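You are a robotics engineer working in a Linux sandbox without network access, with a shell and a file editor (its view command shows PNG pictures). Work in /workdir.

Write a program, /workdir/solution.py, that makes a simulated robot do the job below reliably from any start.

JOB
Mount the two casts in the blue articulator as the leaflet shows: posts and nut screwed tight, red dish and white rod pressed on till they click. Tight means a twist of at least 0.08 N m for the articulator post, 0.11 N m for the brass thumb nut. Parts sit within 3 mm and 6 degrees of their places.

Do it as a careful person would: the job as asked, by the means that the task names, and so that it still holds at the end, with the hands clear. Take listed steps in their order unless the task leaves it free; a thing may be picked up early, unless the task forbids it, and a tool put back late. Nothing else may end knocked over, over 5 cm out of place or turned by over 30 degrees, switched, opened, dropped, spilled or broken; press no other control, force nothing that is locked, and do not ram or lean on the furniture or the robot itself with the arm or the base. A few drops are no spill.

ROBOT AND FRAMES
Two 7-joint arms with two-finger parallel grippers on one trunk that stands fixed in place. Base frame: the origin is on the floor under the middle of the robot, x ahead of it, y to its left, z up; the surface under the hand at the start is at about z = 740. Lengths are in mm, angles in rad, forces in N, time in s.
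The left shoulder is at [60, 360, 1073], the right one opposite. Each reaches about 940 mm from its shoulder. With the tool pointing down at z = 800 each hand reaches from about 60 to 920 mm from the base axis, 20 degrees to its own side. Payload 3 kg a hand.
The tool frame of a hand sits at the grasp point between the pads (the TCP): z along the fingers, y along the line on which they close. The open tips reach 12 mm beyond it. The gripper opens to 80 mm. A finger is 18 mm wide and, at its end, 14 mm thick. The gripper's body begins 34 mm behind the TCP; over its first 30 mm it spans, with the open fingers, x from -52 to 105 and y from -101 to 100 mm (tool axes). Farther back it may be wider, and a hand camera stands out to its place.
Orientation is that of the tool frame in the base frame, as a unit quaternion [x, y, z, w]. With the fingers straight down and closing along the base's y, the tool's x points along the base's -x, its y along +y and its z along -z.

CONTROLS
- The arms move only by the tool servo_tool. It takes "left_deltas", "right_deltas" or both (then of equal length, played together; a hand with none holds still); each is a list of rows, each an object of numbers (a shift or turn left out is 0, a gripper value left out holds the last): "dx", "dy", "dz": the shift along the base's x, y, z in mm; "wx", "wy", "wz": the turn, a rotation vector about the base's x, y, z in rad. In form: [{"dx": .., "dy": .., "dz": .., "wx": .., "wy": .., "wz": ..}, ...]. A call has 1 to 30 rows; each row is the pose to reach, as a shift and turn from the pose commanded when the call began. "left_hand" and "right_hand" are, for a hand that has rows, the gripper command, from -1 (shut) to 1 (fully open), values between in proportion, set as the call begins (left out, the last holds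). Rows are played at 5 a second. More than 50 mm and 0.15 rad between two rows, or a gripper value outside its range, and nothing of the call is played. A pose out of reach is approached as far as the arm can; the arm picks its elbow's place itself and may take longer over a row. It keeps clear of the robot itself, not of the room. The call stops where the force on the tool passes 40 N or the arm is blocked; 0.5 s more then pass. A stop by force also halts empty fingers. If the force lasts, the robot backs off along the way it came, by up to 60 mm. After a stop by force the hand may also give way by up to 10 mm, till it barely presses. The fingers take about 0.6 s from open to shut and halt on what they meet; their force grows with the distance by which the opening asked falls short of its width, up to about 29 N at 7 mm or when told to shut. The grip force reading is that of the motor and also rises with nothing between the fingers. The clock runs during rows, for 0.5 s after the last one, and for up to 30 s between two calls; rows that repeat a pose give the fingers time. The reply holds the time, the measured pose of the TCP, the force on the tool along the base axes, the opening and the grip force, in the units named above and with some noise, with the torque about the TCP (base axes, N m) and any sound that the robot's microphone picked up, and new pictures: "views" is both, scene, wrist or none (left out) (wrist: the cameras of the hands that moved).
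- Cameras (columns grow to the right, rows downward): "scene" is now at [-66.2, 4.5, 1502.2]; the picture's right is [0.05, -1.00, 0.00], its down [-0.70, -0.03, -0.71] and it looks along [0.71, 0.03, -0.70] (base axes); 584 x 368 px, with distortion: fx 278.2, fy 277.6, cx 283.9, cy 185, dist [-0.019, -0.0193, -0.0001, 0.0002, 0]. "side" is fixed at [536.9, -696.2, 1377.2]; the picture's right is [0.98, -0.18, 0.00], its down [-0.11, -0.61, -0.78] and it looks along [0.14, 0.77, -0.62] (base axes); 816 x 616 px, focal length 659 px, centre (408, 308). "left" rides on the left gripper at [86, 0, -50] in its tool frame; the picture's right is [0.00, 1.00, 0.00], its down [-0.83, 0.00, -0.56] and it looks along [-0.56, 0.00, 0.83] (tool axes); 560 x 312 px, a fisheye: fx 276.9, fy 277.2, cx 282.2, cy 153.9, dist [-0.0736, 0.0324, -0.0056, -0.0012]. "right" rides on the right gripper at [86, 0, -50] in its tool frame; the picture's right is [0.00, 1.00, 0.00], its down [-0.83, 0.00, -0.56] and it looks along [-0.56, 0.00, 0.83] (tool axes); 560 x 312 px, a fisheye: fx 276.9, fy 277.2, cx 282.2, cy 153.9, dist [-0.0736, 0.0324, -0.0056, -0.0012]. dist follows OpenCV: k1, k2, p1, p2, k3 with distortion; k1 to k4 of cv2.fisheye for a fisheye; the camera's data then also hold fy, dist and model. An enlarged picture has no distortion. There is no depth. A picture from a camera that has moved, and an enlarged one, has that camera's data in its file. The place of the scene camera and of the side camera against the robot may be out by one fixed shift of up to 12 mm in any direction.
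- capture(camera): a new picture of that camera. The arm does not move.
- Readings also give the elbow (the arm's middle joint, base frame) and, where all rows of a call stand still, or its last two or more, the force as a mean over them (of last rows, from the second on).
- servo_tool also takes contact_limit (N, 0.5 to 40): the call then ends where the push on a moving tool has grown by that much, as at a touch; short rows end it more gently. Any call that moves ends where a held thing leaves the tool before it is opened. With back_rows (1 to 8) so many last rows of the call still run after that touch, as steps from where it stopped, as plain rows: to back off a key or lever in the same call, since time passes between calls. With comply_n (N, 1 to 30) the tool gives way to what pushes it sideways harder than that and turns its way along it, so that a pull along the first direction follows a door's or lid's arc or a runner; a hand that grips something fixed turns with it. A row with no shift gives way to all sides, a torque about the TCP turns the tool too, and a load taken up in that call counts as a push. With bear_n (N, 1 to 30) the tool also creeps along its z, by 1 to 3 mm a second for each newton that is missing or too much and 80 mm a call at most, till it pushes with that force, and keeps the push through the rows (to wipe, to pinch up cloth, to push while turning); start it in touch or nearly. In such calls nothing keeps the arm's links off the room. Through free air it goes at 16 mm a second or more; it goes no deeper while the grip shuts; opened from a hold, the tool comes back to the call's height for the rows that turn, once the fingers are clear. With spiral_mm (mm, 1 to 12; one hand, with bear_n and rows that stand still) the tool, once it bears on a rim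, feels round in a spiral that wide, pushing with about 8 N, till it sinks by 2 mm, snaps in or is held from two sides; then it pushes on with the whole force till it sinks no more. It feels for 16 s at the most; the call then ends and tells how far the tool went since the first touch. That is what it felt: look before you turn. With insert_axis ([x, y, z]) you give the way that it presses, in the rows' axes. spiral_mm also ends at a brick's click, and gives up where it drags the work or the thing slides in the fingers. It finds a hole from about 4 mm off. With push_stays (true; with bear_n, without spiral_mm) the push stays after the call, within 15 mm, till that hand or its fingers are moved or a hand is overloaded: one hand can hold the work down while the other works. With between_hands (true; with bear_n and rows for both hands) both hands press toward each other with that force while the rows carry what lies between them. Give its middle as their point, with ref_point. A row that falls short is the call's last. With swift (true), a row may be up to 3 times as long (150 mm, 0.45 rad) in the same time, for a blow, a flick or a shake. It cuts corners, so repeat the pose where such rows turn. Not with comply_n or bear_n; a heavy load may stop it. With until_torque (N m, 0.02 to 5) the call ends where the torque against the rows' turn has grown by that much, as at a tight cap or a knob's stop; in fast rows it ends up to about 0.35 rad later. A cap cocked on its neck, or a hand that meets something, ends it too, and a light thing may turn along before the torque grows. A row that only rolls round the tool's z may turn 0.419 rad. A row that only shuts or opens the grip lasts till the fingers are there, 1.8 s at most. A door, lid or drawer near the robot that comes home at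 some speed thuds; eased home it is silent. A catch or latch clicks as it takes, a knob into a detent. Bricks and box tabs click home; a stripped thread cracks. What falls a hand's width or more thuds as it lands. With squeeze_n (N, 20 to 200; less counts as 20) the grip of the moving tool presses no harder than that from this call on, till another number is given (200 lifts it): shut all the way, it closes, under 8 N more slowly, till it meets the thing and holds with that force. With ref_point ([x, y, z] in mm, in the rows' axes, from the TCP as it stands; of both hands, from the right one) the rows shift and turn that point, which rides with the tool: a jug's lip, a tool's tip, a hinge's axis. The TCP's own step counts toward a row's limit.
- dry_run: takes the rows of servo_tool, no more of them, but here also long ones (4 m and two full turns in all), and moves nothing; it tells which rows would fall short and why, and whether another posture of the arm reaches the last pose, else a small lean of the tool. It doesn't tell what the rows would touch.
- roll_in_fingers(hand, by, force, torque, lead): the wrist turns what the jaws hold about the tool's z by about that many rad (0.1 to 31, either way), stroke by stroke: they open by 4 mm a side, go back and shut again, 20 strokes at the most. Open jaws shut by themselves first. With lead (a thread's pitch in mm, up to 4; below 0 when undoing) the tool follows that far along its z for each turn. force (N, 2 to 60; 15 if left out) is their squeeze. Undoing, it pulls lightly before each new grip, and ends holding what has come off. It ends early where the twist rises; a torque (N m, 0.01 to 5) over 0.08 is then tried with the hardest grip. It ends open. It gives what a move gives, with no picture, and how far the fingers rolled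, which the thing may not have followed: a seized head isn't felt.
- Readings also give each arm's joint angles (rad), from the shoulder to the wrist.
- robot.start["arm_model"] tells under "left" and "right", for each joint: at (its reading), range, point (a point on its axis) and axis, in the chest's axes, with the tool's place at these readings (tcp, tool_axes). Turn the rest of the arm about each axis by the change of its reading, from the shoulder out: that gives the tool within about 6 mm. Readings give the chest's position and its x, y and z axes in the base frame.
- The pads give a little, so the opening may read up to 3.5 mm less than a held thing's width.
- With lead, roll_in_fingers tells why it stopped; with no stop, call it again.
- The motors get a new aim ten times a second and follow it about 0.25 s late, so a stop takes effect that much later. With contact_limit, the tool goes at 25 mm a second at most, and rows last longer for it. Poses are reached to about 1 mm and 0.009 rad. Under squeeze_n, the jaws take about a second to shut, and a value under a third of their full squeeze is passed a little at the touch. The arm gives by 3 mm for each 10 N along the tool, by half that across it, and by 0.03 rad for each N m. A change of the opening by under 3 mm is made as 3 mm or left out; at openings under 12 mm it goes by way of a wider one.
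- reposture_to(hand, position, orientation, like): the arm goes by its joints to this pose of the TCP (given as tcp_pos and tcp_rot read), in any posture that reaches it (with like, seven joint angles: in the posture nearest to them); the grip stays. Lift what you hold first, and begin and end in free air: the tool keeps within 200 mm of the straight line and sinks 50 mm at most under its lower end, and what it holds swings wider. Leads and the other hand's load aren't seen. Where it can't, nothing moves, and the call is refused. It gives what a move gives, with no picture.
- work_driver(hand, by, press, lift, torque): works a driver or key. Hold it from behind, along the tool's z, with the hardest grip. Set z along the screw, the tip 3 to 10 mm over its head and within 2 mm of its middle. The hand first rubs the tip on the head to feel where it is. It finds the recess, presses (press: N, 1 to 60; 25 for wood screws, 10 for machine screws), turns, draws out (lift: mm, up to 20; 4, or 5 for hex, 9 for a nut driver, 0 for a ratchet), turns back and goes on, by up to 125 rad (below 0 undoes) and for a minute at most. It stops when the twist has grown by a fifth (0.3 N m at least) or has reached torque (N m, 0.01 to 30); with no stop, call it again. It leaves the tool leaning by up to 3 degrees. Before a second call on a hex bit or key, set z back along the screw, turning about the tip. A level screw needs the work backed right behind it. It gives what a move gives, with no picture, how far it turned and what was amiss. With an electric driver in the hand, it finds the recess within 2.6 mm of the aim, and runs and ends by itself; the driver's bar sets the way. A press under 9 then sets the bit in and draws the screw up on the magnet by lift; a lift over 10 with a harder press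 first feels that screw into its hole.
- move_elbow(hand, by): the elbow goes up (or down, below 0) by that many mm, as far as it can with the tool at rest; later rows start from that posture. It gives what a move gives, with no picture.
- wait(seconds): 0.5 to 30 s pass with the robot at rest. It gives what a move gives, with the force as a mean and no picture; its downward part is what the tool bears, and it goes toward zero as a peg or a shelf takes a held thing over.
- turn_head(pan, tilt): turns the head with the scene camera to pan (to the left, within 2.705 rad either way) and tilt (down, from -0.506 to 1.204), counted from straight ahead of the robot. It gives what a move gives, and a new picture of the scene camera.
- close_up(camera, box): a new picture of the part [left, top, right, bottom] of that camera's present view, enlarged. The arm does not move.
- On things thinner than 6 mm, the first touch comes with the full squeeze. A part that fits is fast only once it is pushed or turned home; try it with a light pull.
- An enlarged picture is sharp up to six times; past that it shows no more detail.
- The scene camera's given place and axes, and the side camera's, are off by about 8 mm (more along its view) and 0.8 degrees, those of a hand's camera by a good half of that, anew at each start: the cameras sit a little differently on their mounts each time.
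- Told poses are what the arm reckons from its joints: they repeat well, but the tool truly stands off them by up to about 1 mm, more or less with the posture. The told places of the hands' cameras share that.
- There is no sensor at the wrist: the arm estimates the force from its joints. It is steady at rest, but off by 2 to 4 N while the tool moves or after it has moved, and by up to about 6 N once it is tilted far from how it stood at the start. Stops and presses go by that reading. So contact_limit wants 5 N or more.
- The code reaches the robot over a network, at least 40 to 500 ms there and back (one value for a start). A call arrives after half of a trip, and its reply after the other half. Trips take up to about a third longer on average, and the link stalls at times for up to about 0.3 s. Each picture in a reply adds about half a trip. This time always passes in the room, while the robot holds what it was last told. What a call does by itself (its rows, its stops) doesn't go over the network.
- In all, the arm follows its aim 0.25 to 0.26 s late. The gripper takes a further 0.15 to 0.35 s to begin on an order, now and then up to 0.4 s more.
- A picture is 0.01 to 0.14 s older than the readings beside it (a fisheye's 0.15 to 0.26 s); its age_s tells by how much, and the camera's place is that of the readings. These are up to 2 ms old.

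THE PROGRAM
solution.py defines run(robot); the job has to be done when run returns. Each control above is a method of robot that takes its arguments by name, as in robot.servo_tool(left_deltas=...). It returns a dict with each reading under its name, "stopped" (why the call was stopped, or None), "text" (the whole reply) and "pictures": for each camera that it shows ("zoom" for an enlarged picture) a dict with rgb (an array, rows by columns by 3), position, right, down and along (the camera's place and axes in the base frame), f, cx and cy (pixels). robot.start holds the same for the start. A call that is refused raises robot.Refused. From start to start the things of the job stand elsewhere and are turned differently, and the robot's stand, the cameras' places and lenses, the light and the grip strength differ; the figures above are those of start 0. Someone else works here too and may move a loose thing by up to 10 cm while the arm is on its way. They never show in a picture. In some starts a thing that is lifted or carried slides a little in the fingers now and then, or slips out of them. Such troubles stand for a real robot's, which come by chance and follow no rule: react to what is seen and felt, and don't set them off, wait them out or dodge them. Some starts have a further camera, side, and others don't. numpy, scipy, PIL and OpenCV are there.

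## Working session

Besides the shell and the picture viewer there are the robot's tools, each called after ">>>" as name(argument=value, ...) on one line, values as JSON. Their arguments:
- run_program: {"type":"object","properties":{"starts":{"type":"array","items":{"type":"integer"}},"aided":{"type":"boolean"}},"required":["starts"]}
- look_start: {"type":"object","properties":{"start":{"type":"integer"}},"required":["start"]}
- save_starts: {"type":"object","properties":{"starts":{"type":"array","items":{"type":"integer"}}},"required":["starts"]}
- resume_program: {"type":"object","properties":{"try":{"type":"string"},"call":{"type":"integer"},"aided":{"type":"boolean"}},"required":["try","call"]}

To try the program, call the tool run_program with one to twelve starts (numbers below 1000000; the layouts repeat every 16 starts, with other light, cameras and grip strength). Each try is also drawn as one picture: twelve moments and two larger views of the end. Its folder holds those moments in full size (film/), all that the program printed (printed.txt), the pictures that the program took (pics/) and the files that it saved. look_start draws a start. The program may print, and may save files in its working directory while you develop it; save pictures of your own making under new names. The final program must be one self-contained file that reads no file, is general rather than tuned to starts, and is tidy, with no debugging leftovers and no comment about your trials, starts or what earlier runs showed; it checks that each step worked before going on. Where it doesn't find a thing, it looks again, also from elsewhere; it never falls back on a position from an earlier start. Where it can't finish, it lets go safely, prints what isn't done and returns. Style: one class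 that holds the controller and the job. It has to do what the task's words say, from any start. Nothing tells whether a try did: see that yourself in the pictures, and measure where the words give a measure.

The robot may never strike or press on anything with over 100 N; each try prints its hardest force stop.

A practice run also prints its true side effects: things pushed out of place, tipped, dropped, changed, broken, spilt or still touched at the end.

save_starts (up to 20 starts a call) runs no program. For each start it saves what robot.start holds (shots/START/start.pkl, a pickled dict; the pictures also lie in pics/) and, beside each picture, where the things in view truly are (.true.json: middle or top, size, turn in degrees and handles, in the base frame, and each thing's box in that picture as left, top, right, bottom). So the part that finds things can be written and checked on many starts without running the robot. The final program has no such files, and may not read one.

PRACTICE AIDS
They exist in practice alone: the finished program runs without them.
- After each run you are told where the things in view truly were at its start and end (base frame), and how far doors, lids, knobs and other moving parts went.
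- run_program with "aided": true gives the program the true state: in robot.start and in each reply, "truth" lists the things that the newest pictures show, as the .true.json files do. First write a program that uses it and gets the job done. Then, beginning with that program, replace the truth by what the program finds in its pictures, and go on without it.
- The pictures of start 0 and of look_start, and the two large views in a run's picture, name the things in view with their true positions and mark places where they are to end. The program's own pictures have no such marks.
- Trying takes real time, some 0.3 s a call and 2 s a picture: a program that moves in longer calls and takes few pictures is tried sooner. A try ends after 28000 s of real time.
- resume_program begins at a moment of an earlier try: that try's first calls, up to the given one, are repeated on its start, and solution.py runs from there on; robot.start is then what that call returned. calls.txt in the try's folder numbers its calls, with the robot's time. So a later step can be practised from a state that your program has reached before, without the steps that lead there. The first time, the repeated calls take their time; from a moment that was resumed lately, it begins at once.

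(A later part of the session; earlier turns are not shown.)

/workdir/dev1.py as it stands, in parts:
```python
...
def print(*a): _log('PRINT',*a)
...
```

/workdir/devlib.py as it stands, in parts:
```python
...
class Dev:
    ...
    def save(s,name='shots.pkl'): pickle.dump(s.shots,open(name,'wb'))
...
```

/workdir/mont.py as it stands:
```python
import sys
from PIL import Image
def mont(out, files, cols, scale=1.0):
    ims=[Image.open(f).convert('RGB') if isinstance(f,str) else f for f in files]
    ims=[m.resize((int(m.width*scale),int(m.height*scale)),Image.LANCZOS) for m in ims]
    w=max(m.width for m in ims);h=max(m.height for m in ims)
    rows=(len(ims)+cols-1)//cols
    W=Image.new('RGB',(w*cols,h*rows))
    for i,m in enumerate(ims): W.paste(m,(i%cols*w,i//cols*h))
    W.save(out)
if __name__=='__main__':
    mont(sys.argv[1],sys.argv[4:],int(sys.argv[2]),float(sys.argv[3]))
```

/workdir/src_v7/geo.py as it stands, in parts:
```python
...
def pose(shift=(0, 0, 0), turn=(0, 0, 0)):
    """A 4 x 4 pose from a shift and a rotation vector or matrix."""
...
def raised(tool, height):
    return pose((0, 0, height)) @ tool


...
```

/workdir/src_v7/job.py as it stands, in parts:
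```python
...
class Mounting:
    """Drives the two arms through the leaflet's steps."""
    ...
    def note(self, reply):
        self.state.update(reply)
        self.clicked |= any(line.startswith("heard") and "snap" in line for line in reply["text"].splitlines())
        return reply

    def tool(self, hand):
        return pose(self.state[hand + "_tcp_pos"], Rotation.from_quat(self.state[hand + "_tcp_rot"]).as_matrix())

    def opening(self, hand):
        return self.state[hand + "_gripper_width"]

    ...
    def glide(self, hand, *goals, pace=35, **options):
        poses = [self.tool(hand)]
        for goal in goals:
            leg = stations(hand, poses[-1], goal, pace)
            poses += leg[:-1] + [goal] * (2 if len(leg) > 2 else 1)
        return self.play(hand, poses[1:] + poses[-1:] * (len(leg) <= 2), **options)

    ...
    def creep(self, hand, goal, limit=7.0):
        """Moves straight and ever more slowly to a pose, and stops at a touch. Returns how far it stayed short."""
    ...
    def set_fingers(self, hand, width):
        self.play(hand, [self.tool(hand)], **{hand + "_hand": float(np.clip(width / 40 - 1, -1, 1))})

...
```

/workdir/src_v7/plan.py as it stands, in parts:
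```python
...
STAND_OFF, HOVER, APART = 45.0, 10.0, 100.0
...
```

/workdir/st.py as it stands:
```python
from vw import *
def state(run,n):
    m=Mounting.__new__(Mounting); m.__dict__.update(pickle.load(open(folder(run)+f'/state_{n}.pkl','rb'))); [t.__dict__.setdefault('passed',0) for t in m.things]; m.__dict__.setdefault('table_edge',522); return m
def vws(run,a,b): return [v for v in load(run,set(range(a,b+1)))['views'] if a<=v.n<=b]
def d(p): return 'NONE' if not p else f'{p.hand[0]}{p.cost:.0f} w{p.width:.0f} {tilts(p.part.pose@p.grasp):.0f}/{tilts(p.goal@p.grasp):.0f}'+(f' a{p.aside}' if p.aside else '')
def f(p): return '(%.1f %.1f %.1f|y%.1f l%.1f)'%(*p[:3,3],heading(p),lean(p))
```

>>> run_program(starts=[100,101,102,103,104,105,106,107])

```text
start 100: the program ran to its end; ended at 3664 s after 1150 calls; force stops 0; side effects: ar plate top on the floor; ar bow on the floor; ar pin on the floor; ar nut on the floor; ar rest on the floor; picture: runs/037_start100/film.png
truly, at the start (base frame, mm): blue articulator frame middle [737.0, -74.0, 755.0], turned -88.0 degrees; black mounting plate middle [652.0, 73.0, 754.0], turned -90.0 degrees; yellow lower cast middle [652.0, 160.0, 769.0], turned -90.0 degrees; purple bite record middle [642.0, 262.0, 753.0], turned -2.0 degrees; green upper cast middle [748.0, 243.0, 769.0], turned 89.0 degrees; orange mounting plate middle [750.0, 157.0, 765.0], turned -90.0 degrees; blue articulator bow middle [715.0, -377.0, 765.0], turned -92.0 degrees; guide pin middle [730.0, -254.0, 819.0], turned -90.0 degrees; articulator post middle [702.0, -204.0, 800.0], turned -90.0 degrees; articulator post middle [764.0, -204.0, 800.0], turned -90.0 degrees; red guide dish middle [813.0, 270.0, 746.0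], turned 66.0 degrees; brass thumb nut middle [612.0, -229.0, 755.0], turned 156.0 degrees; white rest rod middle [664.0, -246.0, 755.0], turned -55.0 degrees; grey cast board middle [700.0, 165.0, 744.0], turned -90.0 degrees; address label middle [659.0, -530.0, 815.0], turned -90.0 degrees; wooden parts board middle [702.0, -304.0, 765.0], turned -90.0 degrees
truly, at the end (base frame, mm): blue articulator frame middle [646.0, -74.0, 755.0], turned -90.0 degrees; black mounting plate middle [652.0, -74.0, 764.0], turned -90.0 degrees; yellow lower cast middle [650.0, -73.0, 787.0], turned -90.0 degrees; purple bite record middle [643.0, -73.0, 810.0], turned -90.0 degrees; green upper cast middle [651.0, -73.0, 833.0], turned -91.0 degrees; orange mounting plate middle [256.0, -196.0, 34.0], turned 33.0 degrees; blue articulator bow middle [255.0, -191.0, 32.0], turned 31.0 degrees; guide pin middle [613.0, 102.0, 6.0], turned -33.0 degrees; articulator post middle [716.0, -128.0, 811.0], turned -87.0 degrees; articulator post middle [716.0, -18.0, 810.0], turned -85.0 degrees; red guide dish middle [578.0, -74.0, 764.0], turned 67.0 degrees; brass thumb nut middle [264.0, -195.0, 23.0], turned 164.0 degrees; white rest rod middle [291.0, -237.0, 20.0], turned -175.0 degrees; address label middle [659.0, -530.0, 815.0], turned -90.0 degrees; label feeder middle [691.0, -530.0, 777.0], turned -90.0 degrees; folded teal t-shirt middle [692.0, 437.0, 792.0], turned -90.0 degrees
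guide pin: the guide pin slipped out of the fingers
guide pin: the guide pin doesn't sit in its place
guide pin: the guide pin isn't where it was
guide pin: the guide pin isn't in sight
guide pin: the guide pin isn't in sight
guide pin: the guide pin isn't where it was
guide pin: the guide pin isn't in sight
guide pin: the guide pin isn't where it was
guide pin: the guide pin isn't where it was
guide pin: the bow doesn't sit in its place
bow: the bow isn't in sight
bow: the bow isn't in sight
bow: the bow isn't in sight
bow: the bow isn't in sight
bow: the bow isn't in sight
bow: the bow isn't in sight
bow: the bow isn't in sight
bow: the bow isn't in sight
bow: the bow isn't in sight
bow: the bow isn't in sight
bow: the bow isn't in sight
bow: the bow isn't in sight
bow: the bow isn't in sight
bow: the bow isn't in sight
bow: the bow isn't in sight
bow: the bow isn't in sight
Not done: bow, nut, white rod, guide pin.

start 101: the program ran to its end; ended at 1338 s after 416 calls; force stops 0; side effects: none; picture: runs/037_start101/film.png
truly, at the start (base frame, mm): blue articulator frame middle [750.0, -20.0, 755.0], turned -90.0 degrees; black mounting plate middle [652.0, 123.0, 754.0], turned -90.0 degrees; yellow lower cast middle [652.0, 210.0, 769.0], turned -90.0 degrees; purple bite record middle [649.0, 303.0, 753.0], turned -90.0 degrees; green upper cast middle [792.0, 267.0, 767.0], turned 180.0 degrees; orange mounting plate middle [750.0, 207.0, 765.0], turned -90.0 degrees; blue articulator bow middle [701.0, -310.0, 765.0], turned -90.0 degrees; guide pin middle [728.0, -203.0, 819.0], turned -90.0 degrees; articulator post middle [700.0, -155.0, 800.0], turned -90.0 degrees; articulator post middle [762.0, -155.0, 800.0],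 turned -90.0 degrees; red guide dish middle [750.0, 123.0, 754.0], turned -90.0 degrees; brass thumb nut middle [595.0, -185.0, 749.0], turned -73.0 degrees; white rest rod middle [682.0, -207.0, 755.0], turned 154.0 degrees; wooden parts board middle [700.0, -255.0, 765.0], turned -90.0 degrees; grey cast board middle [700.0, 215.0, 744.0], turned -90.0 degrees; address label middle [659.0, -480.0, 815.0], turned -90.0 degrees
truly, at the end (base frame, mm): blue articulator frame middle [673.0, -20.0, 755.0], turned -90.0 degrees; black mounting plate middle [679.0, -20.0, 764.0], turned -90.0 degrees; yellow lower cast middle [677.0, -19.0, 787.0], turned -91.0 degrees; purple bite record middle [669.0, -20.0, 810.0], turned -91.0 degrees; green upper cast middle [677.0, -20.0, 833.0], turned -93.0 degrees; orange mounting plate middle [680.0, -20.0, 867.0], turned -93.0 degrees; blue articulator bow middle [674.0, -20.0, 868.0], turned -91.0 degrees; guide pin middle [606.0, -20.0, 839.0], turned -91.0 degrees; articulator post middle [743.0, 35.0, 810.0], turned -60.0 degrees; articulator post middle [743.0, -75.0, 811.0], turned -50.0 degrees; red guide dish middle [605.0, -20.0, 764.0], turned -90.0 degrees; brass thumb nut middle [680.0, -20.0, 880.0], turned -95.0 degrees; white rest rod middle [728.0, -21.0, 895.0], turned 80.0 degrees; address label middle [659.0, -480.0, 815.0], turned -90.0 degrees; folded teal t-shirt middle [694.0, 482.0, 792.0], turned -90.0 degrees; label feeder middle [691.0, -480.0, 777.0], turned -90.0 degrees
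white rod: a part had to be moved first
The casts are mounted.

start 102: the program ran to its end; ended at 1204 s after 381 calls; force stops 0; side effects: none; picture: runs/037_start102/film.png
truly, at the start (base frame, mm): blue articulator frame middle [750.0, 80.0, 755.0], turned -90.0 degrees; black mounting plate middle [652.0, 223.0, 754.0], turned -90.0 degrees; yellow lower cast middle [652.0, 310.0, 769.0], turned -90.0 degrees; purple bite record middle [649.0, 403.0, 753.0], turned -90.0 degrees; green upper cast middle [752.0, 403.0, 769.0], turned -90.0 degrees; orange mounting plate middle [750.0, 307.0, 765.0], turned -90.0 degrees; blue articulator bow middle [692.0, -198.0, 765.0], turned -94.0 degrees; guide pin middle [726.0, -93.0, 819.0], turned -94.0 degrees; articulator post middle [701.0, -43.0, 800.0], turned -94.0 degrees; articulator post middle [763.0, -47.0, 800.0], turned -94.0 degrees; red guide dish middle [815.0, 371.0, 746.0], turned -104.0 degrees; brass thumb nut middle [616.0, -60.0, 755.0], turned -117.0 degrees; white rest rod middle [684.0, -88.0, 755.0], turned -139.0 degrees; address label middle [659.0, -380.0, 815.0], turned -90.0 degrees; wooden parts board middle [695.0, -143.0, 765.0], turned -94.0 degrees; label feeder middle [691.0, -380.0, 777.0], turned -90.0 degrees
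truly, at the end (base frame, mm): blue articulator frame middle [701.0, 80.0, 755.0], turned -91.0 degrees; black mounting plate middle [708.0, 80.0, 764.0], turned -91.0 degrees; yellow lower cast middle [705.0, 81.0, 787.0], turned -92.0 degrees; purple bite record middle [696.0, 81.0, 810.0], turned -93.0 degrees; green upper cast middle [705.0, 80.0, 833.0], turned -93.0 degrees; orange mounting plate middle [707.0, 79.0, 867.0], turned -94.0 degrees; blue articulator bow middle [702.0, 80.0, 868.0], turned -92.0 degrees; guide pin middle [634.0, 82.0, 839.0], turned -98.0 degrees; articulator post middle [773.0, 134.0, 811.0], turned -91.0 degrees; articulator post middle [770.0, 24.0, 811.0], turned -93.0 degrees; red guide dish middle [634.0, 82.0, 764.0], turned -106.0 degrees; brass thumb nut middle [707.0, 79.0, 880.0], turned -138.0 degrees; white rest rod middle [756.0, 78.0, 895.0], turned 110.0 degrees; folded teal t-shirt middle [694.0, 582.0, 792.0], turned -90.0 degrees; address label middle [659.0, -380.0, 815.0], turned -90.0 degrees; folded teal t-shirt middle [695.0, 583.0, 771.0], turned -89.0 degrees
The casts are mounted.

start 103: the program ran to its end; ended at 1180 s after 388 calls; force stops 0; side effects: none; picture: runs/037_start103/film.png
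truly, at the start (base frame, mm): blue articulator frame middle [785.0, -31.0, 755.0], turned -91.0 degrees; black mounting plate middle [669.0, 122.0, 754.0], turned 20.0 degrees; yellow lower cast middle [702.0, 210.0, 769.0], turned -90.0 degrees; purple bite record middle [699.0, 303.0, 753.0], turned -90.0 degrees; green upper cast middle [802.0, 303.0, 769.0], turned -90.0 degrees; orange mounting plate middle [800.0, 207.0, 765.0], turned -90.0 degrees; blue articulator bow middle [750.0, -310.0, 765.0], turned -90.0 degrees; guide pin middle [778.0, -203.0, 819.0], turned -90.0 degrees; articulator post middle [750.0, -155.0, 800.0], turned -90.0 degrees; articulator post middle [812.0, -155.0, 800.0], turned -90.0 degrees; red guide dish middle [800.0, 123.0, 754.0], turned -90.0 degrees; brass thumb nut middle [666.0, -150.0, 755.0], turned 127.0 degrees; white rest rod middle [733.0, -209.0, 755.0], turned -78.0 degrees; address label middle [709.0, -480.0, 815.0], turned -90.0 degrees; wooden parts board middle [750.0, -255.0, 765.0], turned -90.0 degrees; folded teal t-shirt middle [744.0, 482.0, 792.0], turned -90.0 degrees
truly, at the end (base frame, mm): blue articulator frame middle [677.0, -30.0, 755.0], turned -90.0 degrees; black mounting plate middle [682.0, -30.0, 764.0], turned 89.0 degrees; yellow lower cast middle [679.0, -30.0, 787.0], turned -91.0 degrees; purple bite record middle [671.0, -30.0, 810.0], turned -92.0 degrees; green upper cast middle [680.0, -29.0, 833.0], turned -92.0 degrees; orange mounting plate middle [682.0, -29.0, 867.0], turned -92.0 degrees; blue articulator bow middle [677.0, -29.0, 868.0], turned -90.0 degrees; guide pin middle [609.0, -29.0, 839.0], turned -93.0 degrees; articulator post middle [747.0, 25.0, 811.0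], turned -57.0 degrees; articulator post middle [747.0, -85.0, 810.0], turned -120.0 degrees; red guide dish middle [609.0, -29.0, 764.0], turned -60.0 degrees; brass thumb nut middle [682.0, -29.0, 880.0], turned 39.0 degrees; white rest rod middle [731.0, -29.0, 895.0], turned -129.0 degrees; address label middle [709.0, -480.0, 815.0], turned -90.0 degrees; folded teal t-shirt middle [744.0, 482.0, 792.0], turned -90.0 degrees; label feeder middle [741.0, -480.0, 777.0], turned -90.0 degrees
The casts are mounted.

start 104: the program ran to its end; ended at 1192 s after 395 calls; force stops 0; side effects: none; picture: runs/037_start104/film.png
truly, at the start (base frame, mm): blue articulator frame middle [733.0, 70.0, 755.0], turned -88.0 degrees; black mounting plate middle [652.0, 223.0, 754.0], turned -90.0 degrees; yellow lower cast middle [652.0, 310.0, 769.0], turned -90.0 degrees; purple bite record middle [649.0, 403.0, 753.0], turned -90.0 degrees; green upper cast middle [815.0, 407.0, 764.0], turned -90.0 degrees; orange mounting plate middle [750.0, 307.0, 765.0], turned -90.0 degrees; blue articulator bow middle [701.0, -210.0, 765.0], turned -90.0 degrees; guide pin middle [728.0, -103.0, 819.0], turned -90.0 degrees; articulator post middle [700.0, -55.0, 800.0], turned -90.0 degrees; articulator post middle [762.0, -55.0, 800.0], turned -90.0 degrees; red guide dish middle [750.0, 223.0, 754.0], turned -90.0 degrees; brass thumb nut middle [597.0, -38.0, 751.0], turned 82.0 degrees; white rest rod middle [681.0, -99.0, 755.0], turned -136.0 degrees; grey cast board middle [700.0, 315.0, 744.0], turned -90.0 degrees; address label middle [659.0, -380.0, 815.0], turned -90.0 degrees; wooden parts board middle [700.0, -155.0, 765.0], turned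 -90.0 degrees
truly, at the end (base frame, mm): blue articulator frame middle [694.0, 69.0, 755.0], turned -89.0 degrees; black mounting plate middle [700.0, 69.0, 764.0], turned -89.0 degrees; yellow lower cast middle [697.0, 69.0, 787.0], turned -89.0 degrees; purple bite record middle [689.0, 69.0, 810.0], turned -90.0 degrees; green upper cast middle [697.0, 69.0, 833.0], turned -91.0 degrees; orange mounting plate middle [700.0, 69.0, 867.0], turned -91.0 degrees; blue articulator bow middle [695.0, 69.0, 868.0], turned -89.0 degrees; guide pin middle [626.0, 67.0, 839.0], turned -89.0 degrees; articulator post middle [763.0, 126.0, 810.0], turned -89.0 degrees; articulator post middle [765.0, 16.0, 811.0], turned -83.0 degrees; red guide dish middle [626.0, 67.0, 764.0], turned -89.0 degrees; brass thumb nut middle [700.0, 69.0, 880.0], turned 42.0 degrees; white rest rod middle [748.0, 70.0, 895.0], turned 112.0 degrees; folded teal t-shirt middle [694.0, 582.0, 792.0], turned -90.0 degrees; address label middle [659.0, -380.0, 815.0], turned -90.0 degrees; folded teal t-shirt middle [695.0, 583.0, 771.0], turned -89.0 degrees
upper cast: the upper cast slid in the fingers
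The casts are mounted.

start 105: the program ran to its end; ended at 1394 s after 458 calls; force stops 0; side effects: none; picture: runs/037_start105/film.png
truly, at the start (base frame, mm): blue articulator frame middle [750.0, 30.0, 755.0], turned -90.0 degrees; black mounting plate middle [609.0, 171.0, 754.0], turned -16.0 degrees; yellow lower cast middle [652.0, 260.0, 769.0], turned -90.0 degrees; purple bite record middle [649.0, 353.0, 753.0], turned -90.0 degrees; green upper cast middle [761.0, 339.0, 769.0], turned -22.0 degrees; orange mounting plate middle [750.0, 257.0, 765.0], turned -90.0 degrees; blue articulator bow middle [700.0, -260.0, 765.0], turned -90.0 degrees; guide pin middle [728.0, -153.0, 819.0], turned -90.0 degrees; articulator post middle [700.0, -105.0, 800.0], turned -90.0 degrees; articulator post middle [762.0, -105.0, 800.0], turned -90.0 degrees; red guide dish middle [750.0, 173.0, 754.0], turned -90.0 degrees; brass thumb nut middle [619.0, -81.0, 755.0], turned 58.0 degrees; white rest rod middle [642.0, -150.0, 755.0], turned -80.0 degrees; address label middle [659.0, -430.0, 815.0], turned -90.0 degrees; wooden parts board middle [700.0, -205.0, 765.0], turned -90.0 degrees; grey cast board middle [700.0, 265.0, 744.0], turned -90.0 degrees
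truly, at the end (base frame, mm): blue articulator frame middle [652.0, 31.0, 755.0], turned -90.0 degrees; black mounting plate middle [658.0, 32.0, 764.0], turned -90.0 degrees; yellow lower cast middle [655.0, 32.0, 787.0], turned -91.0 degrees; purple bite record middle [647.0, 32.0, 810.0], turned -91.0 degrees; green upper cast middle [655.0, 32.0, 833.0], turned -92.0 degrees; orange mounting plate middle [658.0, 31.0, 867.0], turned -91.0 degrees; blue articulator bow middle [653.0, 31.0, 868.0], turned -89.0 degrees; guide pin middle [585.0, 30.0, 839.0], turned -91.0 degrees; articulator post middle [722.0, 86.0, 811.0], turned -88.0 degrees; articulator post middle [722.0, -24.0, 811.0], turned -57.0 degrees; red guide dish middle [584.0, 31.0, 764.0], turned -91.0 degrees; brass thumb nut middle [658.0, 31.0, 880.0], turned 35.0 degrees; white rest rod middle [706.0, 32.0, 895.0], turned 82.0 degrees; address label middle [659.0, -430.0, 815.0], turned -90.0 degrees; folded teal t-shirt middle [694.0, 532.0, 792.0], turned -90.0 degrees; folded teal t-shirt middle [695.0, 533.0, 771.0], turned -89.0 degrees
nut: the nut isn't where it was
The casts are mounted.

start 106: the program ran to its end; ended at 1896 s after 680 calls; force stops 0; side effects: none; picture: runs/037_start106/film.png
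truly, at the start (base frame, mm): blue articulator frame middle [750.0, 80.0, 755.0], turned -90.0 degrees; black mounting plate middle [652.0, 223.0, 754.0], turned -90.0 degrees; yellow lower cast middle [652.0, 310.0, 769.0], turned -90.0 degrees; purple bite record middle [649.0, 403.0, 753.0], turned -90.0 degrees; green upper cast middle [736.0, 399.0, 769.0], turned 67.0 degrees; orange mounting plate middle [750.0, 307.0, 765.0], turned -90.0 degrees; blue articulator bow middle [693.0, -212.0, 760.0], turned 177.0 degrees; guide pin middle [728.0, -104.0, 819.0], turned -90.0 degrees; articulator post middle [700.0, -55.0, 800.0], turned -90.0 degrees; articulator post middle [762.0, -55.0, 800.0], turned -90.0 degrees; red guide dish middle [750.0, 223.0, 754.0], turned -90.0 degrees; brass thumb nut middle [625.0, -30.0, 755.0], turned 140.0 degrees; white rest rod middle [632.0, -94.0, 755.0], turned -62.0 degrees; address label middle [659.0, -380.0, 815.0], turned -90.0 degrees; label feeder middle [691.0, -380.0, 777.0], turned -90.0 degrees; wooden parts board middle [700.0, -155.0, 765.0], turned -90.0 degrees
truly, at the end (base frame, mm): blue articulator frame middle [655.0, 81.0, 755.0], turned -91.0 degrees; black mounting plate middle [660.0, 81.0, 764.0], turned -91.0 degrees; yellow lower cast middle [657.0, 81.0, 787.0], turned -91.0 degrees; purple bite record middle [649.0, 82.0, 810.0], turned -92.0 degrees; green upper cast middle [658.0, 81.0, 833.0], turned -93.0 degrees; orange mounting plate middle [661.0, 81.0, 867.0], turned -93.0 degrees; blue articulator bow middle [656.0, 81.0, 868.0], turned -91.0 degrees; guide pin middle [587.0, 82.0, 839.0], turned -91.0 degrees; articulator post middle [725.0, 135.0, 810.0], turned -91.0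 degrees; articulator post middle [724.0, 25.0, 811.0], turned -85.0 degrees; red guide dish middle [587.0, 82.0, 764.0], turned -91.0 degrees; brass thumb nut middle [661.0, 81.0, 880.0], turned 54.0 degrees; white rest rod middle [709.0, 80.0, 895.0], turned 81.0 degrees; folded teal t-shirt middle [694.0, 582.0, 792.0], turned -90.0 degrees; address label middle [659.0, -380.0, 815.0], turned -90.0 degrees; folded teal t-shirt middle [695.0, 583.0, 771.0], turned -89.0 degrees
right post: the post slid in the fingers
black plate: the fingers didn't get hold of the black plate
lower cast: the lower cast isn't where it was
lower cast: the lower cast isn't in sight
lower cast: the lower cast isn't in sight
lower cast: the lower cast isn't in sight
lower cast: the lower cast isn't in sight
lower cast: the lower cast isn't in sight
lower cast: the lower cast isn't in sight
The casts are mounted.

start 107: the program ran to its end; ended at 1367 s after 407 calls; force stops 0; side effects: none; picture: runs/037_start107/film.png
truly, at the start (base frame, mm): blue articulator frame middle [750.0, 130.0, 755.0], turned -90.0 degrees; black mounting plate middle [675.0, 270.0, 754.0], turned -92.0 degrees; yellow lower cast middle [678.0, 357.0, 769.0], turned -92.0 degrees; purple bite record middle [663.0, 453.0, 753.0], turned 99.0 degrees; green upper cast middle [782.0, 446.0, 769.0], turned -92.0 degrees; orange mounting plate middle [776.0, 350.0, 765.0], turned -92.0 degrees; blue articulator bow middle [700.0, -160.0, 765.0], turned -90.0 degrees; guide pin middle [728.0, -53.0, 819.0], turned -90.0 degrees; articulator post middle [700.0, -5.0, 800.0], turned -90.0 degrees; articulator post middle [762.0, -5.0, 800.0], turned -90.0 degrees; red guide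 dish middle [773.0, 266.0, 754.0], turned -92.0 degrees; brass thumb nut middle [650.0, 4.0, 755.0], turned 103.0 degrees; white rest rod middle [645.0, -70.0, 770.0], turned -90.0 degrees; address label middle [659.0, -330.0, 815.0], turned -90.0 degrees; wooden parts board middle [700.0, -105.0, 765.0], turned -90.0 degrees; label feeder middle [691.0, -330.0, 777.0], turned -90.0 degrees
truly, at the end (base frame, mm): blue articulator frame middle [691.0, 131.0, 755.0], turned -90.0 degrees; black mounting plate middle [697.0, 131.0, 764.0], turned -90.0 degrees; yellow lower cast middle [694.0, 131.0, 787.0], turned -90.0 degrees; purple bite record middle [686.0, 132.0, 810.0], turned -91.0 degrees; green upper cast middle [694.0, 131.0, 833.0], turned -92.0 degrees; orange mounting plate middle [696.0, 131.0, 867.0], turned -92.0 degrees; blue articulator bow middle [691.0, 131.0, 868.0], turned -90.0 degrees; guide pin middle [622.0, 131.0, 839.0], turned -89.0 degrees; articulator post middle [761.0, 185.0, 810.0], turned -30.0 degrees; articulator post middle [761.0, 75.0, 811.0], turned -89.0 degrees; red guide dish middle [623.0, 131.0, 764.0], turned -92.0 degrees; brass thumb nut middle [696.0, 131.0, 880.0], turned 40.0 degrees; white rest rod middle [744.0, 132.0, 895.0], turned -92.0 degrees; folded teal t-shirt middle [694.0, 632.0, 792.0], turned -90.0 degrees; folded teal t-shirt middle [695.0, 633.0, 771.0], turned -89.0 degrees; address label middle [659.0, -330.0, 815.0], turned -90.0 degrees
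nut: the fingers didn't get hold of the nut
nut: the nut has been moved
The casts are mounted.
```

```bash
cd /workdir; cat pm.py; ls runs/037_start100 runs/037_start100/film; ls runs/037_start100/pics | wc -l; sed -n 1,5p runs/037_start100/calls.txt; cat runs/037_start100/printed.txt | head -5
```

```text
# python pm.py RUN START n.. : montage of plain-run pictures by call number (file number = call number - off)
import sys,glob,json
from PIL import Image,ImageDraw
from mont import mont
d='/workdir/runs/%03d_start%s'%(int(sys.argv[1]),sys.argv[2])
calls=[int(l.split()[0]) for l in open(d+'/calls.txt') if 'close_up' in l]
files=sorted(glob.glob(d+'/pics/*_zoom.png'),key=lambda f:int(f.split('/')[-1].split('_')[0]))
F=dict(zip(calls,files)); ims=[]
for a in sys.argv[3:]:
    x=list(map(int,a.split('-')))
    for n in range(x[0],x[-1]+1):
        if n in F:
            im=Image.open(F[n]).convert('RGB'); ImageDraw.Draw(im).text((4,4),str(n),fill=(255,255,0)); ims.append(im); print(n,json.load(open(F[n][:-3]+'json'))['position'],end=' ')
n=len(ims); cols=n if n<=3 else 2 if n==4 else 3 if n<=9 else 4
mont('/workdir/m.png',ims,cols,min(1,1200/560/cols))
runs/037_start100:
calls.txt
film
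film.png
pics
printed.txt
solution.py

runs/037_start100/film:
00_0s.png
01_48s.png
02_120s.png
03_253s.png
04_458s.png
05_709s.png
06_1229s.png
07_1563s.png
08_1944s.png
09_2446s.png
10_3070s.png
11_3664s.png
952
1 0.1 s capture
2 0.2 s capture
3 2.8 s reposture_to
4 5.2 s reposture_to
5 6.3 s turn_head
guide pin: the guide pin slipped out of the fingers
guide pin: the guide pin doesn't sit in its place
guide pin: the guide pin isn't where it was
guide pin: the guide pin isn't in sight
guide pin: the guide pin isn't in sight
```

View /workdir/runs/037_start100/film.png

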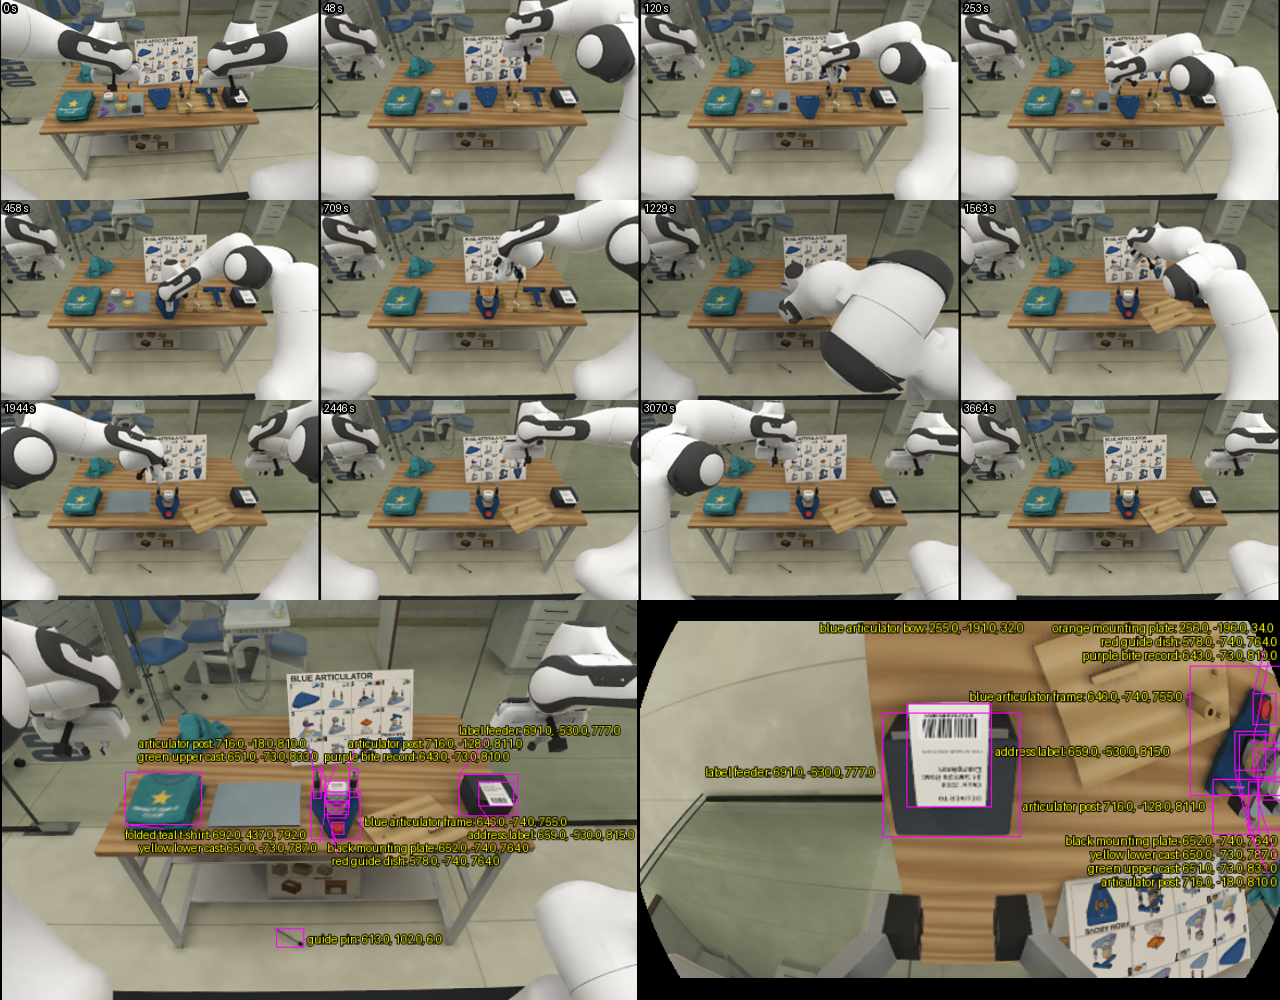

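```bash
cd /workdir && awk '$2>980 && $2<1300' runs/037_start100/calls.txt | awk '{printf "%s:%s:%s  ", $1,$2,substr($4,1,5)} END{print ""}'
```

```text
317:992.4:roll_  318:993.2:servo  319:995.2:servo  320:996.8:servo  321:996.9:close  322:1001.2:servo  323:1001.3:close  324:1005.9:servo  325:1009.2:servo  326:1009.3:close  327:1013.6:servo  328:1013.7:close  329:1016.2:servo  330:1016.3:close  331:1016.5:close  332:1021.3:servo  333:1021.4:close  334:1023.1:servo  335:1027.1:servo  336:1028.3:servo  337:1030.1:servo  338:1040.6:servo  339:1043.5:servo  340:1043.7:close  341:1045.0:servo  342:1046.0:servo  343:1048.6:servo  344:1055.2:servo  345:1056.9:servo  346:1058.1:servo  347:1059.9:servo  348:1060.0:close  349:1063.9:servo  350:1064.0:close  351:1070.8:servo  352:1070.9:close  353:1071.0:close  354:1076.3:servo  355:1076.4:close  356:1077.9:servo  357:1081.8:servo  358:1083.0:servo  359:1084.5:servo  360:1086.3:servo  361:1087.7:servo  362:1087.8:close  363:1090.5:servo  364:1090.6:close  365:1094.1:servo  366:1094.2:close  367:1099.4:servo  368:1099.5:close  369:1103.8:servo  370:1103.9:close  371:1109.2:servo  372:1109.2:close  373:1109.4:close  374:1114.7:servo  375:1114.8:close  376:1116.3:servo  377:1120.3:servo  378:1121.5:servo  379:1123.8:servo  380:1129.2:servo  381:1132.0:servo  382:1132.1:close  383:1135.3:servo  384:1135.4:close  385:1136.8:servo  386:1137.8:servo  387:1141.4:servo  388:1144.2:servo  389:1145.4:servo  390:1147.4:servo  391:1148.6:servo  392:1148.7:close  393:1153.8:servo  394:1153.9:close  395:1160.8:servo  396:1165.2:servo  397:1165.3:close  398:1169.8:servo  399:1169.9:close  400:1174.6:servo  401:1174.7:close  402:1178.8:servo  403:1178.9:close  404:1181.6:servo  405:1181.7:close  406:1200.9:servo  407:1202.8:servo  408:1202.9:close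  409:1204.6:servo  410:1204.7:close  411:1206.3:servo  412:1206.4:close  413:1208.0:servo  414:1208.1:close  415:1212.0:servo  416:1213.3:servo  417:1213.4:close  418:1215.2:servo  419:1215.3:close  420:1217.1:servo  421:1217.2:close  422:1218.8:servo  423:1218.9:close  424:1223.3:servo  425:1223.4:close  426:1229.4:servo  427:1229.5:close  428:1236.3:servo  429:1238.9:servo  430:1239.0:close  431:1270.6:servo  432:1270.7:close  433:1276.4:servo  434:1276.5:close  435:1283.2:servo  436:1287.3:servo  437:1287.5:close  438:1287.7:close  
```

```bash
cd /workdir && python pm.py 37 100 352-394 >/dev/null
```

```text
(no output)
```

View /workdir/m.png

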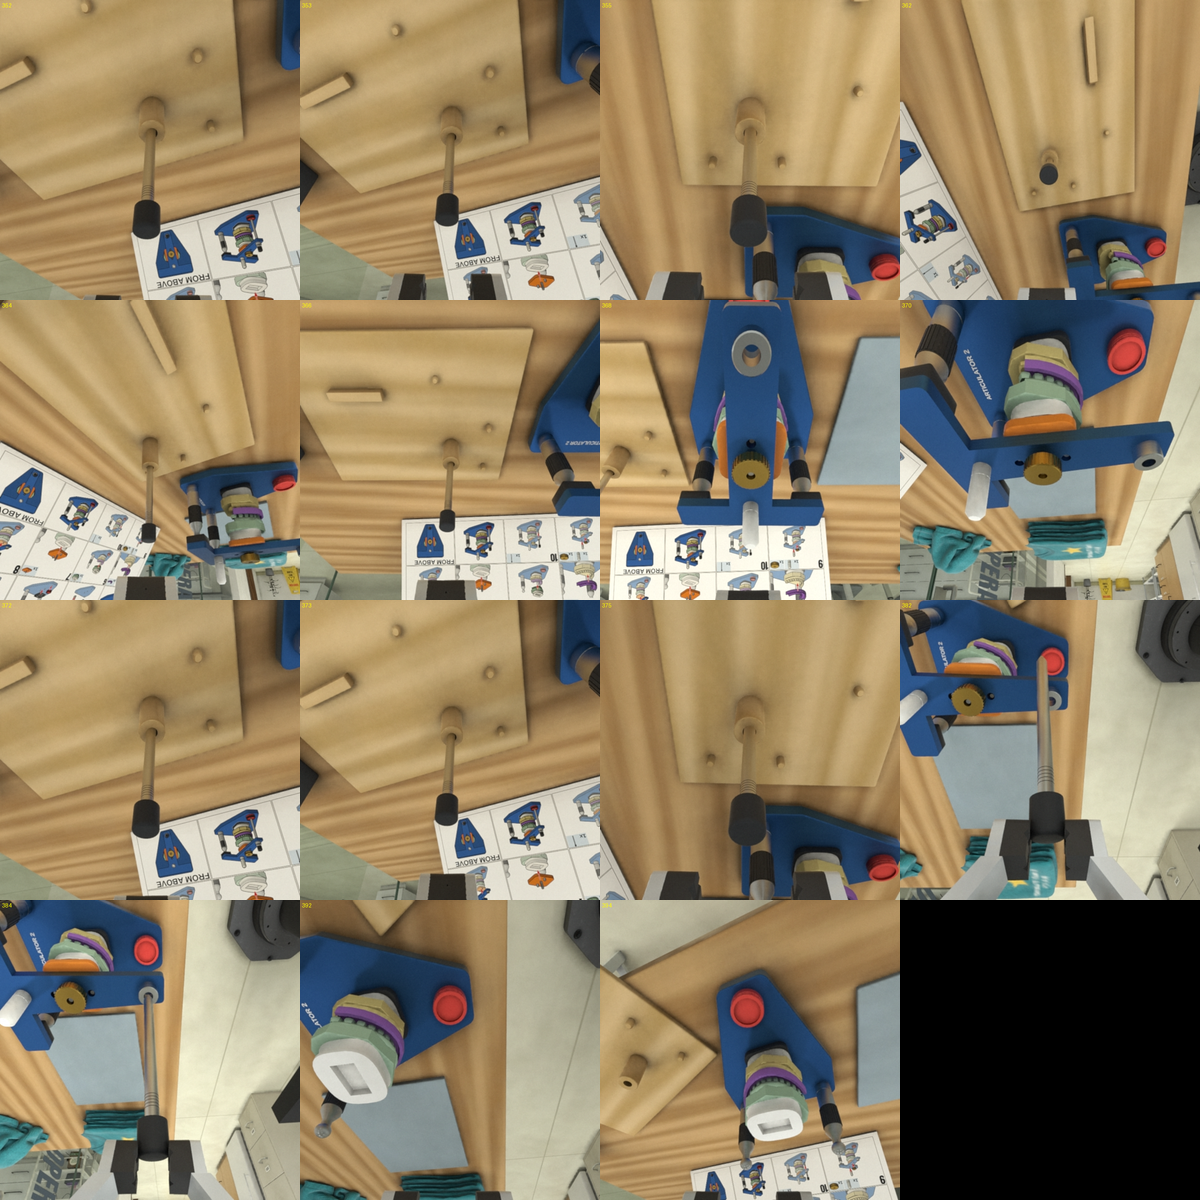

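```bash
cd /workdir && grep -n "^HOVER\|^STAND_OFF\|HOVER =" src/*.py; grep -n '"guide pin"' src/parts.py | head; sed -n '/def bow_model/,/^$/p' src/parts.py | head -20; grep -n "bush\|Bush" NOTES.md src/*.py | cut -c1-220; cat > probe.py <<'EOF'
def run(robot):
    import json
    m = Mounting.__new__(Mounting); m.robot=robot; m.state=dict(robot.start); m.load=None; m.clicked=False
    hand='right'
    def say(tag,r=None):
        r=r or m.state
        extra=[l for l in r['text'].splitlines() if l.startswith(('heard','stopped'))]
        print(tag,'t',r['time'],'tcp',r[hand+'_tcp_pos'],'F',r[hand+'_ft_force'],'T',r[hand+'_ft_torque'],'w',r[hand+'_gripper_width'],extra)
    def see(tag):
        r=robot.close_up(camera=hand,box=[130,10,430,310])
        r2=robot.capture(camera='scene')
        T=(r.get('truth') or [])+(r2.get('truth') or [])
        seen=set()
        for t in T:
            if any(k in str(t.get('name',t)) for k in('pin','bow','orange','parts board')) and t.get('name') not in seen:
                seen.add(t.get('name')); print('   ',{k:v for k,v in t.items() if k not in('box','size','handles')})
    say('start'); print(m.state[hand+'_tcp_rot']); see('start')
    goal=raised(m.tool(hand),-(116.8+HOVER/2))
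    h=lambda: m.tool(hand)[2,3]-goal[2,3]
    m.creep(hand,raised(goal,86),6); say('creep1 %.1f'%h())
    m.creep(hand,raised(m.tool(hand),-1-h()),5.5); say('creep2 %.1f'%h()); see('stop')
    m.note(robot.wait(seconds=1)); say('wait')
    m.set_fingers(hand,m.opening(hand)+10); say('open'); see('open')
    m.glide(hand,m.tool(hand)@pose((0,0,-STAND_OFF)),pace=9); say('back'); see('back')
EOF
python build.py probe.py
```

```text
src/plan.py:3:STAND_OFF, HOVER, APART = 45.0, 10.0, 100.0
85:    "guide pin": [(lathe([(0.8, 0), (4, 7), (4, 123)]), "steel"), (lathe([(8, 123), (8, 140), (7, 141)]), "black")],
92:SLENDER = ("post", "rod", "guide pin")
98:MODELS["fallen pin"] = build([(rings, role.replace("steel", "silver")) for rings, role in SOLIDS["guide pin"]])
173:    "guide pin": grip((0, 0, 131), AROUND, 16) + grip((0, 0, 100), AROUND, 8, 4) + grip((0, 0, 65), AROUND, 8, 10),
196:    leaflet_step("guide pin", "guide pin", "bow", (-74, 0, -82.8), 116.8, 108),
NOTES.md:5:10 guide pin through bow bush into dish.
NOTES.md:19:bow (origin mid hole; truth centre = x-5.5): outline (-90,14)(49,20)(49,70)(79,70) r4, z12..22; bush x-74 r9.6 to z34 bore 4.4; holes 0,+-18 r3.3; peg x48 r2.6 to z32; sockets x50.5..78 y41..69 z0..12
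NOTES.md:47:Run 015 (9,2,3,7): steps 1-8 fine. Nut sits 6.7 high before screwing (stud top 11), ~6 turns. Rod 25 N -> snap. Pin binds if tilted in bush, and withdrawing it lifts bow+orange off (-> floor). weigh_up false 
NOTES.md:103:035: re-picked pin (hand tilt 46) stopped 41 mm short in bush, on release bow fell. Idea: re-picked pin is let go ~65 mm over its seat, then re-gripped from above for straighten
src/job.py:639:        A guide pin that wasn't taken standing may hang askew and bind in its bush, so it is only led halfway down.
src/job.py:669:        """By the guide pin in its bush, brings the bow's nose back over the middle of the dish, and lets go.
```

>>> resume_program(try="037_start100", call=386, aided=true)

```text
start 100: the program ran to its end; ended at 1150 s after 13 calls; force stops 0; side effects: ar bow on the floor; ar pin on the floor; ar rest on the floor; picture: runs/038_start100/film.png
truly, at the start (base frame, mm): blue articulator frame middle [737.0, -74.0, 755.0], turned -88.0 degrees; black mounting plate middle [652.0, 73.0, 754.0], turned -90.0 degrees; yellow lower cast middle [652.0, 160.0, 769.0], turned -90.0 degrees; purple bite record middle [642.0, 262.0, 753.0], turned -2.0 degrees; green upper cast middle [748.0, 243.0, 769.0], turned 89.0 degrees; orange mounting plate middle [750.0, 157.0, 765.0], turned -90.0 degrees; blue articulator bow middle [715.0, -377.0, 765.0], turned -92.0 degrees; guide pin middle [730.0, -254.0, 819.0], turned -90.0 degrees; articulator post middle [702.0, -204.0, 800.0], turned -90.0 degrees; articulator post middle [764.0, -204.0, 800.0], turned -90.0 degrees; red guide dish middle [813.0, 270.0, 746.0], turned 66.0 degrees; brass thumb nut middle [612.0, -229.0, 755.0], turned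 156.0 degrees; white rest rod middle [664.0, -246.0, 755.0], turned -55.0 degrees; grey cast board middle [700.0, 165.0, 744.0], turned -90.0 degrees; address label middle [659.0, -530.0, 815.0], turned -90.0 degrees; wooden parts board middle [702.0, -304.0, 765.0], turned -90.0 degrees
truly, at the end (base frame, mm): blue articulator frame middle [646.0, -74.0, 755.0], turned -90.0 degrees; black mounting plate middle [652.0, -74.0, 764.0], turned -90.0 degrees; yellow lower cast middle [650.0, -74.0, 787.0], turned -90.0 degrees; purple bite record middle [643.0, -74.0, 810.0], turned -90.0 degrees; green upper cast middle [651.0, -73.0, 833.0], turned -91.0 degrees; orange mounting plate middle [315.0, -22.0, 71.0], turned 107.0 degrees; blue articulator bow middle [311.0, -23.0, 75.0], turned 106.0 degrees; guide pin middle [592.0, -77.0, 6.0], turned -93.0 degrees; articulator post middle [716.0, -128.0, 811.0], turned -87.0 degrees; articulator post middle [716.0, -18.0, 810.0], turned -85.0 degrees; red guide dish middle [578.0, -74.0, 764.0], turned 67.0 degrees; brass thumb nut middle [304.0, -26.0, 64.0], turned -100.0 degrees; white rest rod middle [315.0, -22.0, 15.0], turned -85.0 degrees; folded teal t-shirt middle [692.0, 437.0, 792.0], turned -90.0 degrees; folded teal t-shirt middle [694.0, 435.0, 771.0], turned -89.0 degrees; folded teal t-shirt middle [698.0, 427.0, 750.0], turned -91.0 degrees
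start t 1137.8 tcp [580.0, -73.3, 1037.0] F [0.4, -0.5, -1.4] T [0.13, -0.04, -0.03] w 14.4 []
[-0.689, 0.715, 0.101, 0.066]
    {'name': 'orange mounting plate', 'centre': [652.0, -73.0, 867.0], 'yaw': -93.0, 'tilt': 0, 'foot_top_z': [849.0, 884.0]}
    {'name': 'blue articulator bow', 'centre': [647.0, -73.0, 868.0], 'yaw': -91.0, 'tilt': 0, 'foot_top_z': [850.0, 885.0]}
    {'name': 'guide pin', 'centre': [579.0, -74.0, 960.0], 'yaw': -87.0, 'tilt': 3, 'foot_top_z': [889.0, 1031.0]}
creep1 87.0 t 1141.7 tcp [579.3, -73.8, 1002.2] F [0.2, -0.7, 0.8] T [0.21, 0.22, 0.08] w 14.4 []
creep2 40.8 t 1144.5 tcp [579.2, -73.5, 956.0] F [-0.8, 0.6, 0.7] T [-0.03, 0.25, 0.13] w 14.4 ["stopped in row 11 (right hand): the force on the tool changed by as much as was asked; the commanded pose now lies on the row's line, as far along as the tool got"]
    {'name': 'orange mounting plate', 'centre': [617.0, -74.0, 866.0], 'yaw': -92.0, 'tilt': 75, 'foot_top_z': [836.0, 896.0]}
    {'name': 'blue articulator bow', 'centre': [615.0, -74.0, 862.0], 'yaw': -91.0, 'tilt': 75, 'foot_top_z': [774.0, 949.0]}
    {'name': 'guide pin', 'centre': [574.0, -75.0, 879.0], 'yaw': -86.0, 'tilt': 5, 'foot_top_z': [808.0, 950.0]}
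wait t 1146.4 tcp [579.4, -73.9, 956.1] F [-0.5, 0.4, 0.5] T [-0.02, 0.26, 0.11] w 14.4 []
open t 1147.6 tcp [579.4, -74.0, 956.2] F [0.1, 0.2, 0.4] T [-0.01, 0.23, 0.11] w 24.3 ['heard: thud']
    {'name': 'orange mounting plate', 'centre': [613.0, -66.0, 851.0], 'yaw': -94.0, 'tilt': 82, 'foot_top_z': [821.0, 882.0]}
    {'name': 'blue articulator bow', 'centre': [612.0, -67.0, 846.0], 'yaw': -94.0, 'tilt': 82, 'foot_top_z': [752.0, 941.0]}
    {'name': 'guide pin', 'centre': [474.0, -69.0, 635.0], 'yaw': -76.0, 'tilt': 55, 'foot_top_z': [586.0, 684.0]}
back t 1149.8 tcp [581.2, -84.0, 999.9] F [1.1, -1.9, -1.3] T [0.09, 0.32, -0.06] w 24.3 ['heard: thud, thud']
    {'name': 'orange mounting plate', 'centre': [315.0, -22.0, 71.0], 'yaw': 107.0, 'tilt': 121, 'foot_top_z': [39.0, 103.0]}
    {'name': 'blue articulator bow', 'centre': [311.0, -23.0, 75.0], 'yaw': 106.0, 'tilt': 121, 'foot_top_z': [-6.0, 156.0]}
    {'name': 'guide pin', 'centre': [592.0, -77.0, 6.0], 'yaw': -93.0, 'tilt': 88, 'foot_top_z': [-5.0, 18.0]}
```

```bash
cd /workdir; ls runs/038_start100/pics; cat plain.py; python - <<'EOF'
from PIL import Image
import glob
d='/workdir/runs/037_start100'
calls=[int(l.split()[0]) for l in open(d+'/calls.txt') if 'close_up' in l]
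files=sorted(glob.glob(d+'/pics/*_zoom.png'),key=lambda f:int(f.split('/')[-1].split('_')[0]))
F=dict(zip(calls,files))
a=Image.open(F[384]); print(a.size,F[384])
fs=sorted(glob.glob('/workdir/runs/038_start100/pics/*_zoom.png'))
b=Image.open(fs[0]); c=Image.open(fs[1]); print(b.size)
W=Image.new('RGB',(1680,560))
for k,i in enumerate((a,b,c)): W.paste(i.convert('RGB').resize((560,560)),(560*k,0))
W.save('/workdir/m.png')
EOF
```

```text
435_zoom.json
435_zoom.png
436_scene.json
436_scene.png
439_zoom.json
439_zoom.png
440_scene.json
440_scene.png
443_zoom.json
443_zoom.png
444_scene.json
444_scene.png
446_zoom.json
446_zoom.png
447_scene.json
447_scene.png
from st import *
import json
def rebuild(run):
    d=folder(run)
    calls=[int(l.split()[0]) for l in open(d+'/calls.txt') if 'close_up' in l]
    files=sorted(glob.glob(d+'/pics/*_zoom.png'),key=lambda f:int(f.split('/')[-1].split('_')[0]))
    F=dict(zip(calls,files)); m=Mounting.__new__(Mounting); m.load=None; m.mounted={}; m.fast=set(); m.clutter=np.zeros((0,3))
    m.lenses={h:Record(mount=np.eye(4),gain=np.ones(3)) for h in SIDES}
    def V(n,h,w=80):
        p=json.load(open(F[n][:-3]+'json')); p['rgb']=np.array(Image.open(F[n]).convert('RGB')); v=make_view(p,m.lenses[h],w); v.n=n; return v
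    views=[]; where=None
    for i,h in enumerate(SIDES):
        c=calls[1+10*i:11+10*i]; fg=[V(c[0],h,30),V(c[1],h)]; m.lenses[h].gain=white_balance(fg[-1])
        above=[V(n,h) for n in c[2:6]]; around=[V(n,h) for n in c[6:]]
        fo=find('frame',above,square(np.array([760,30]),220),[])
        where,sc=calibrate(m.lenses[h],fo.pose,around+above[2:],fg); views+=above+around[:2]
    m.take_stock(where,views)
    return m,views,V
(560, 560) /workdir/runs/037_start100/pics/430_zoom.png
(560, 560)
```

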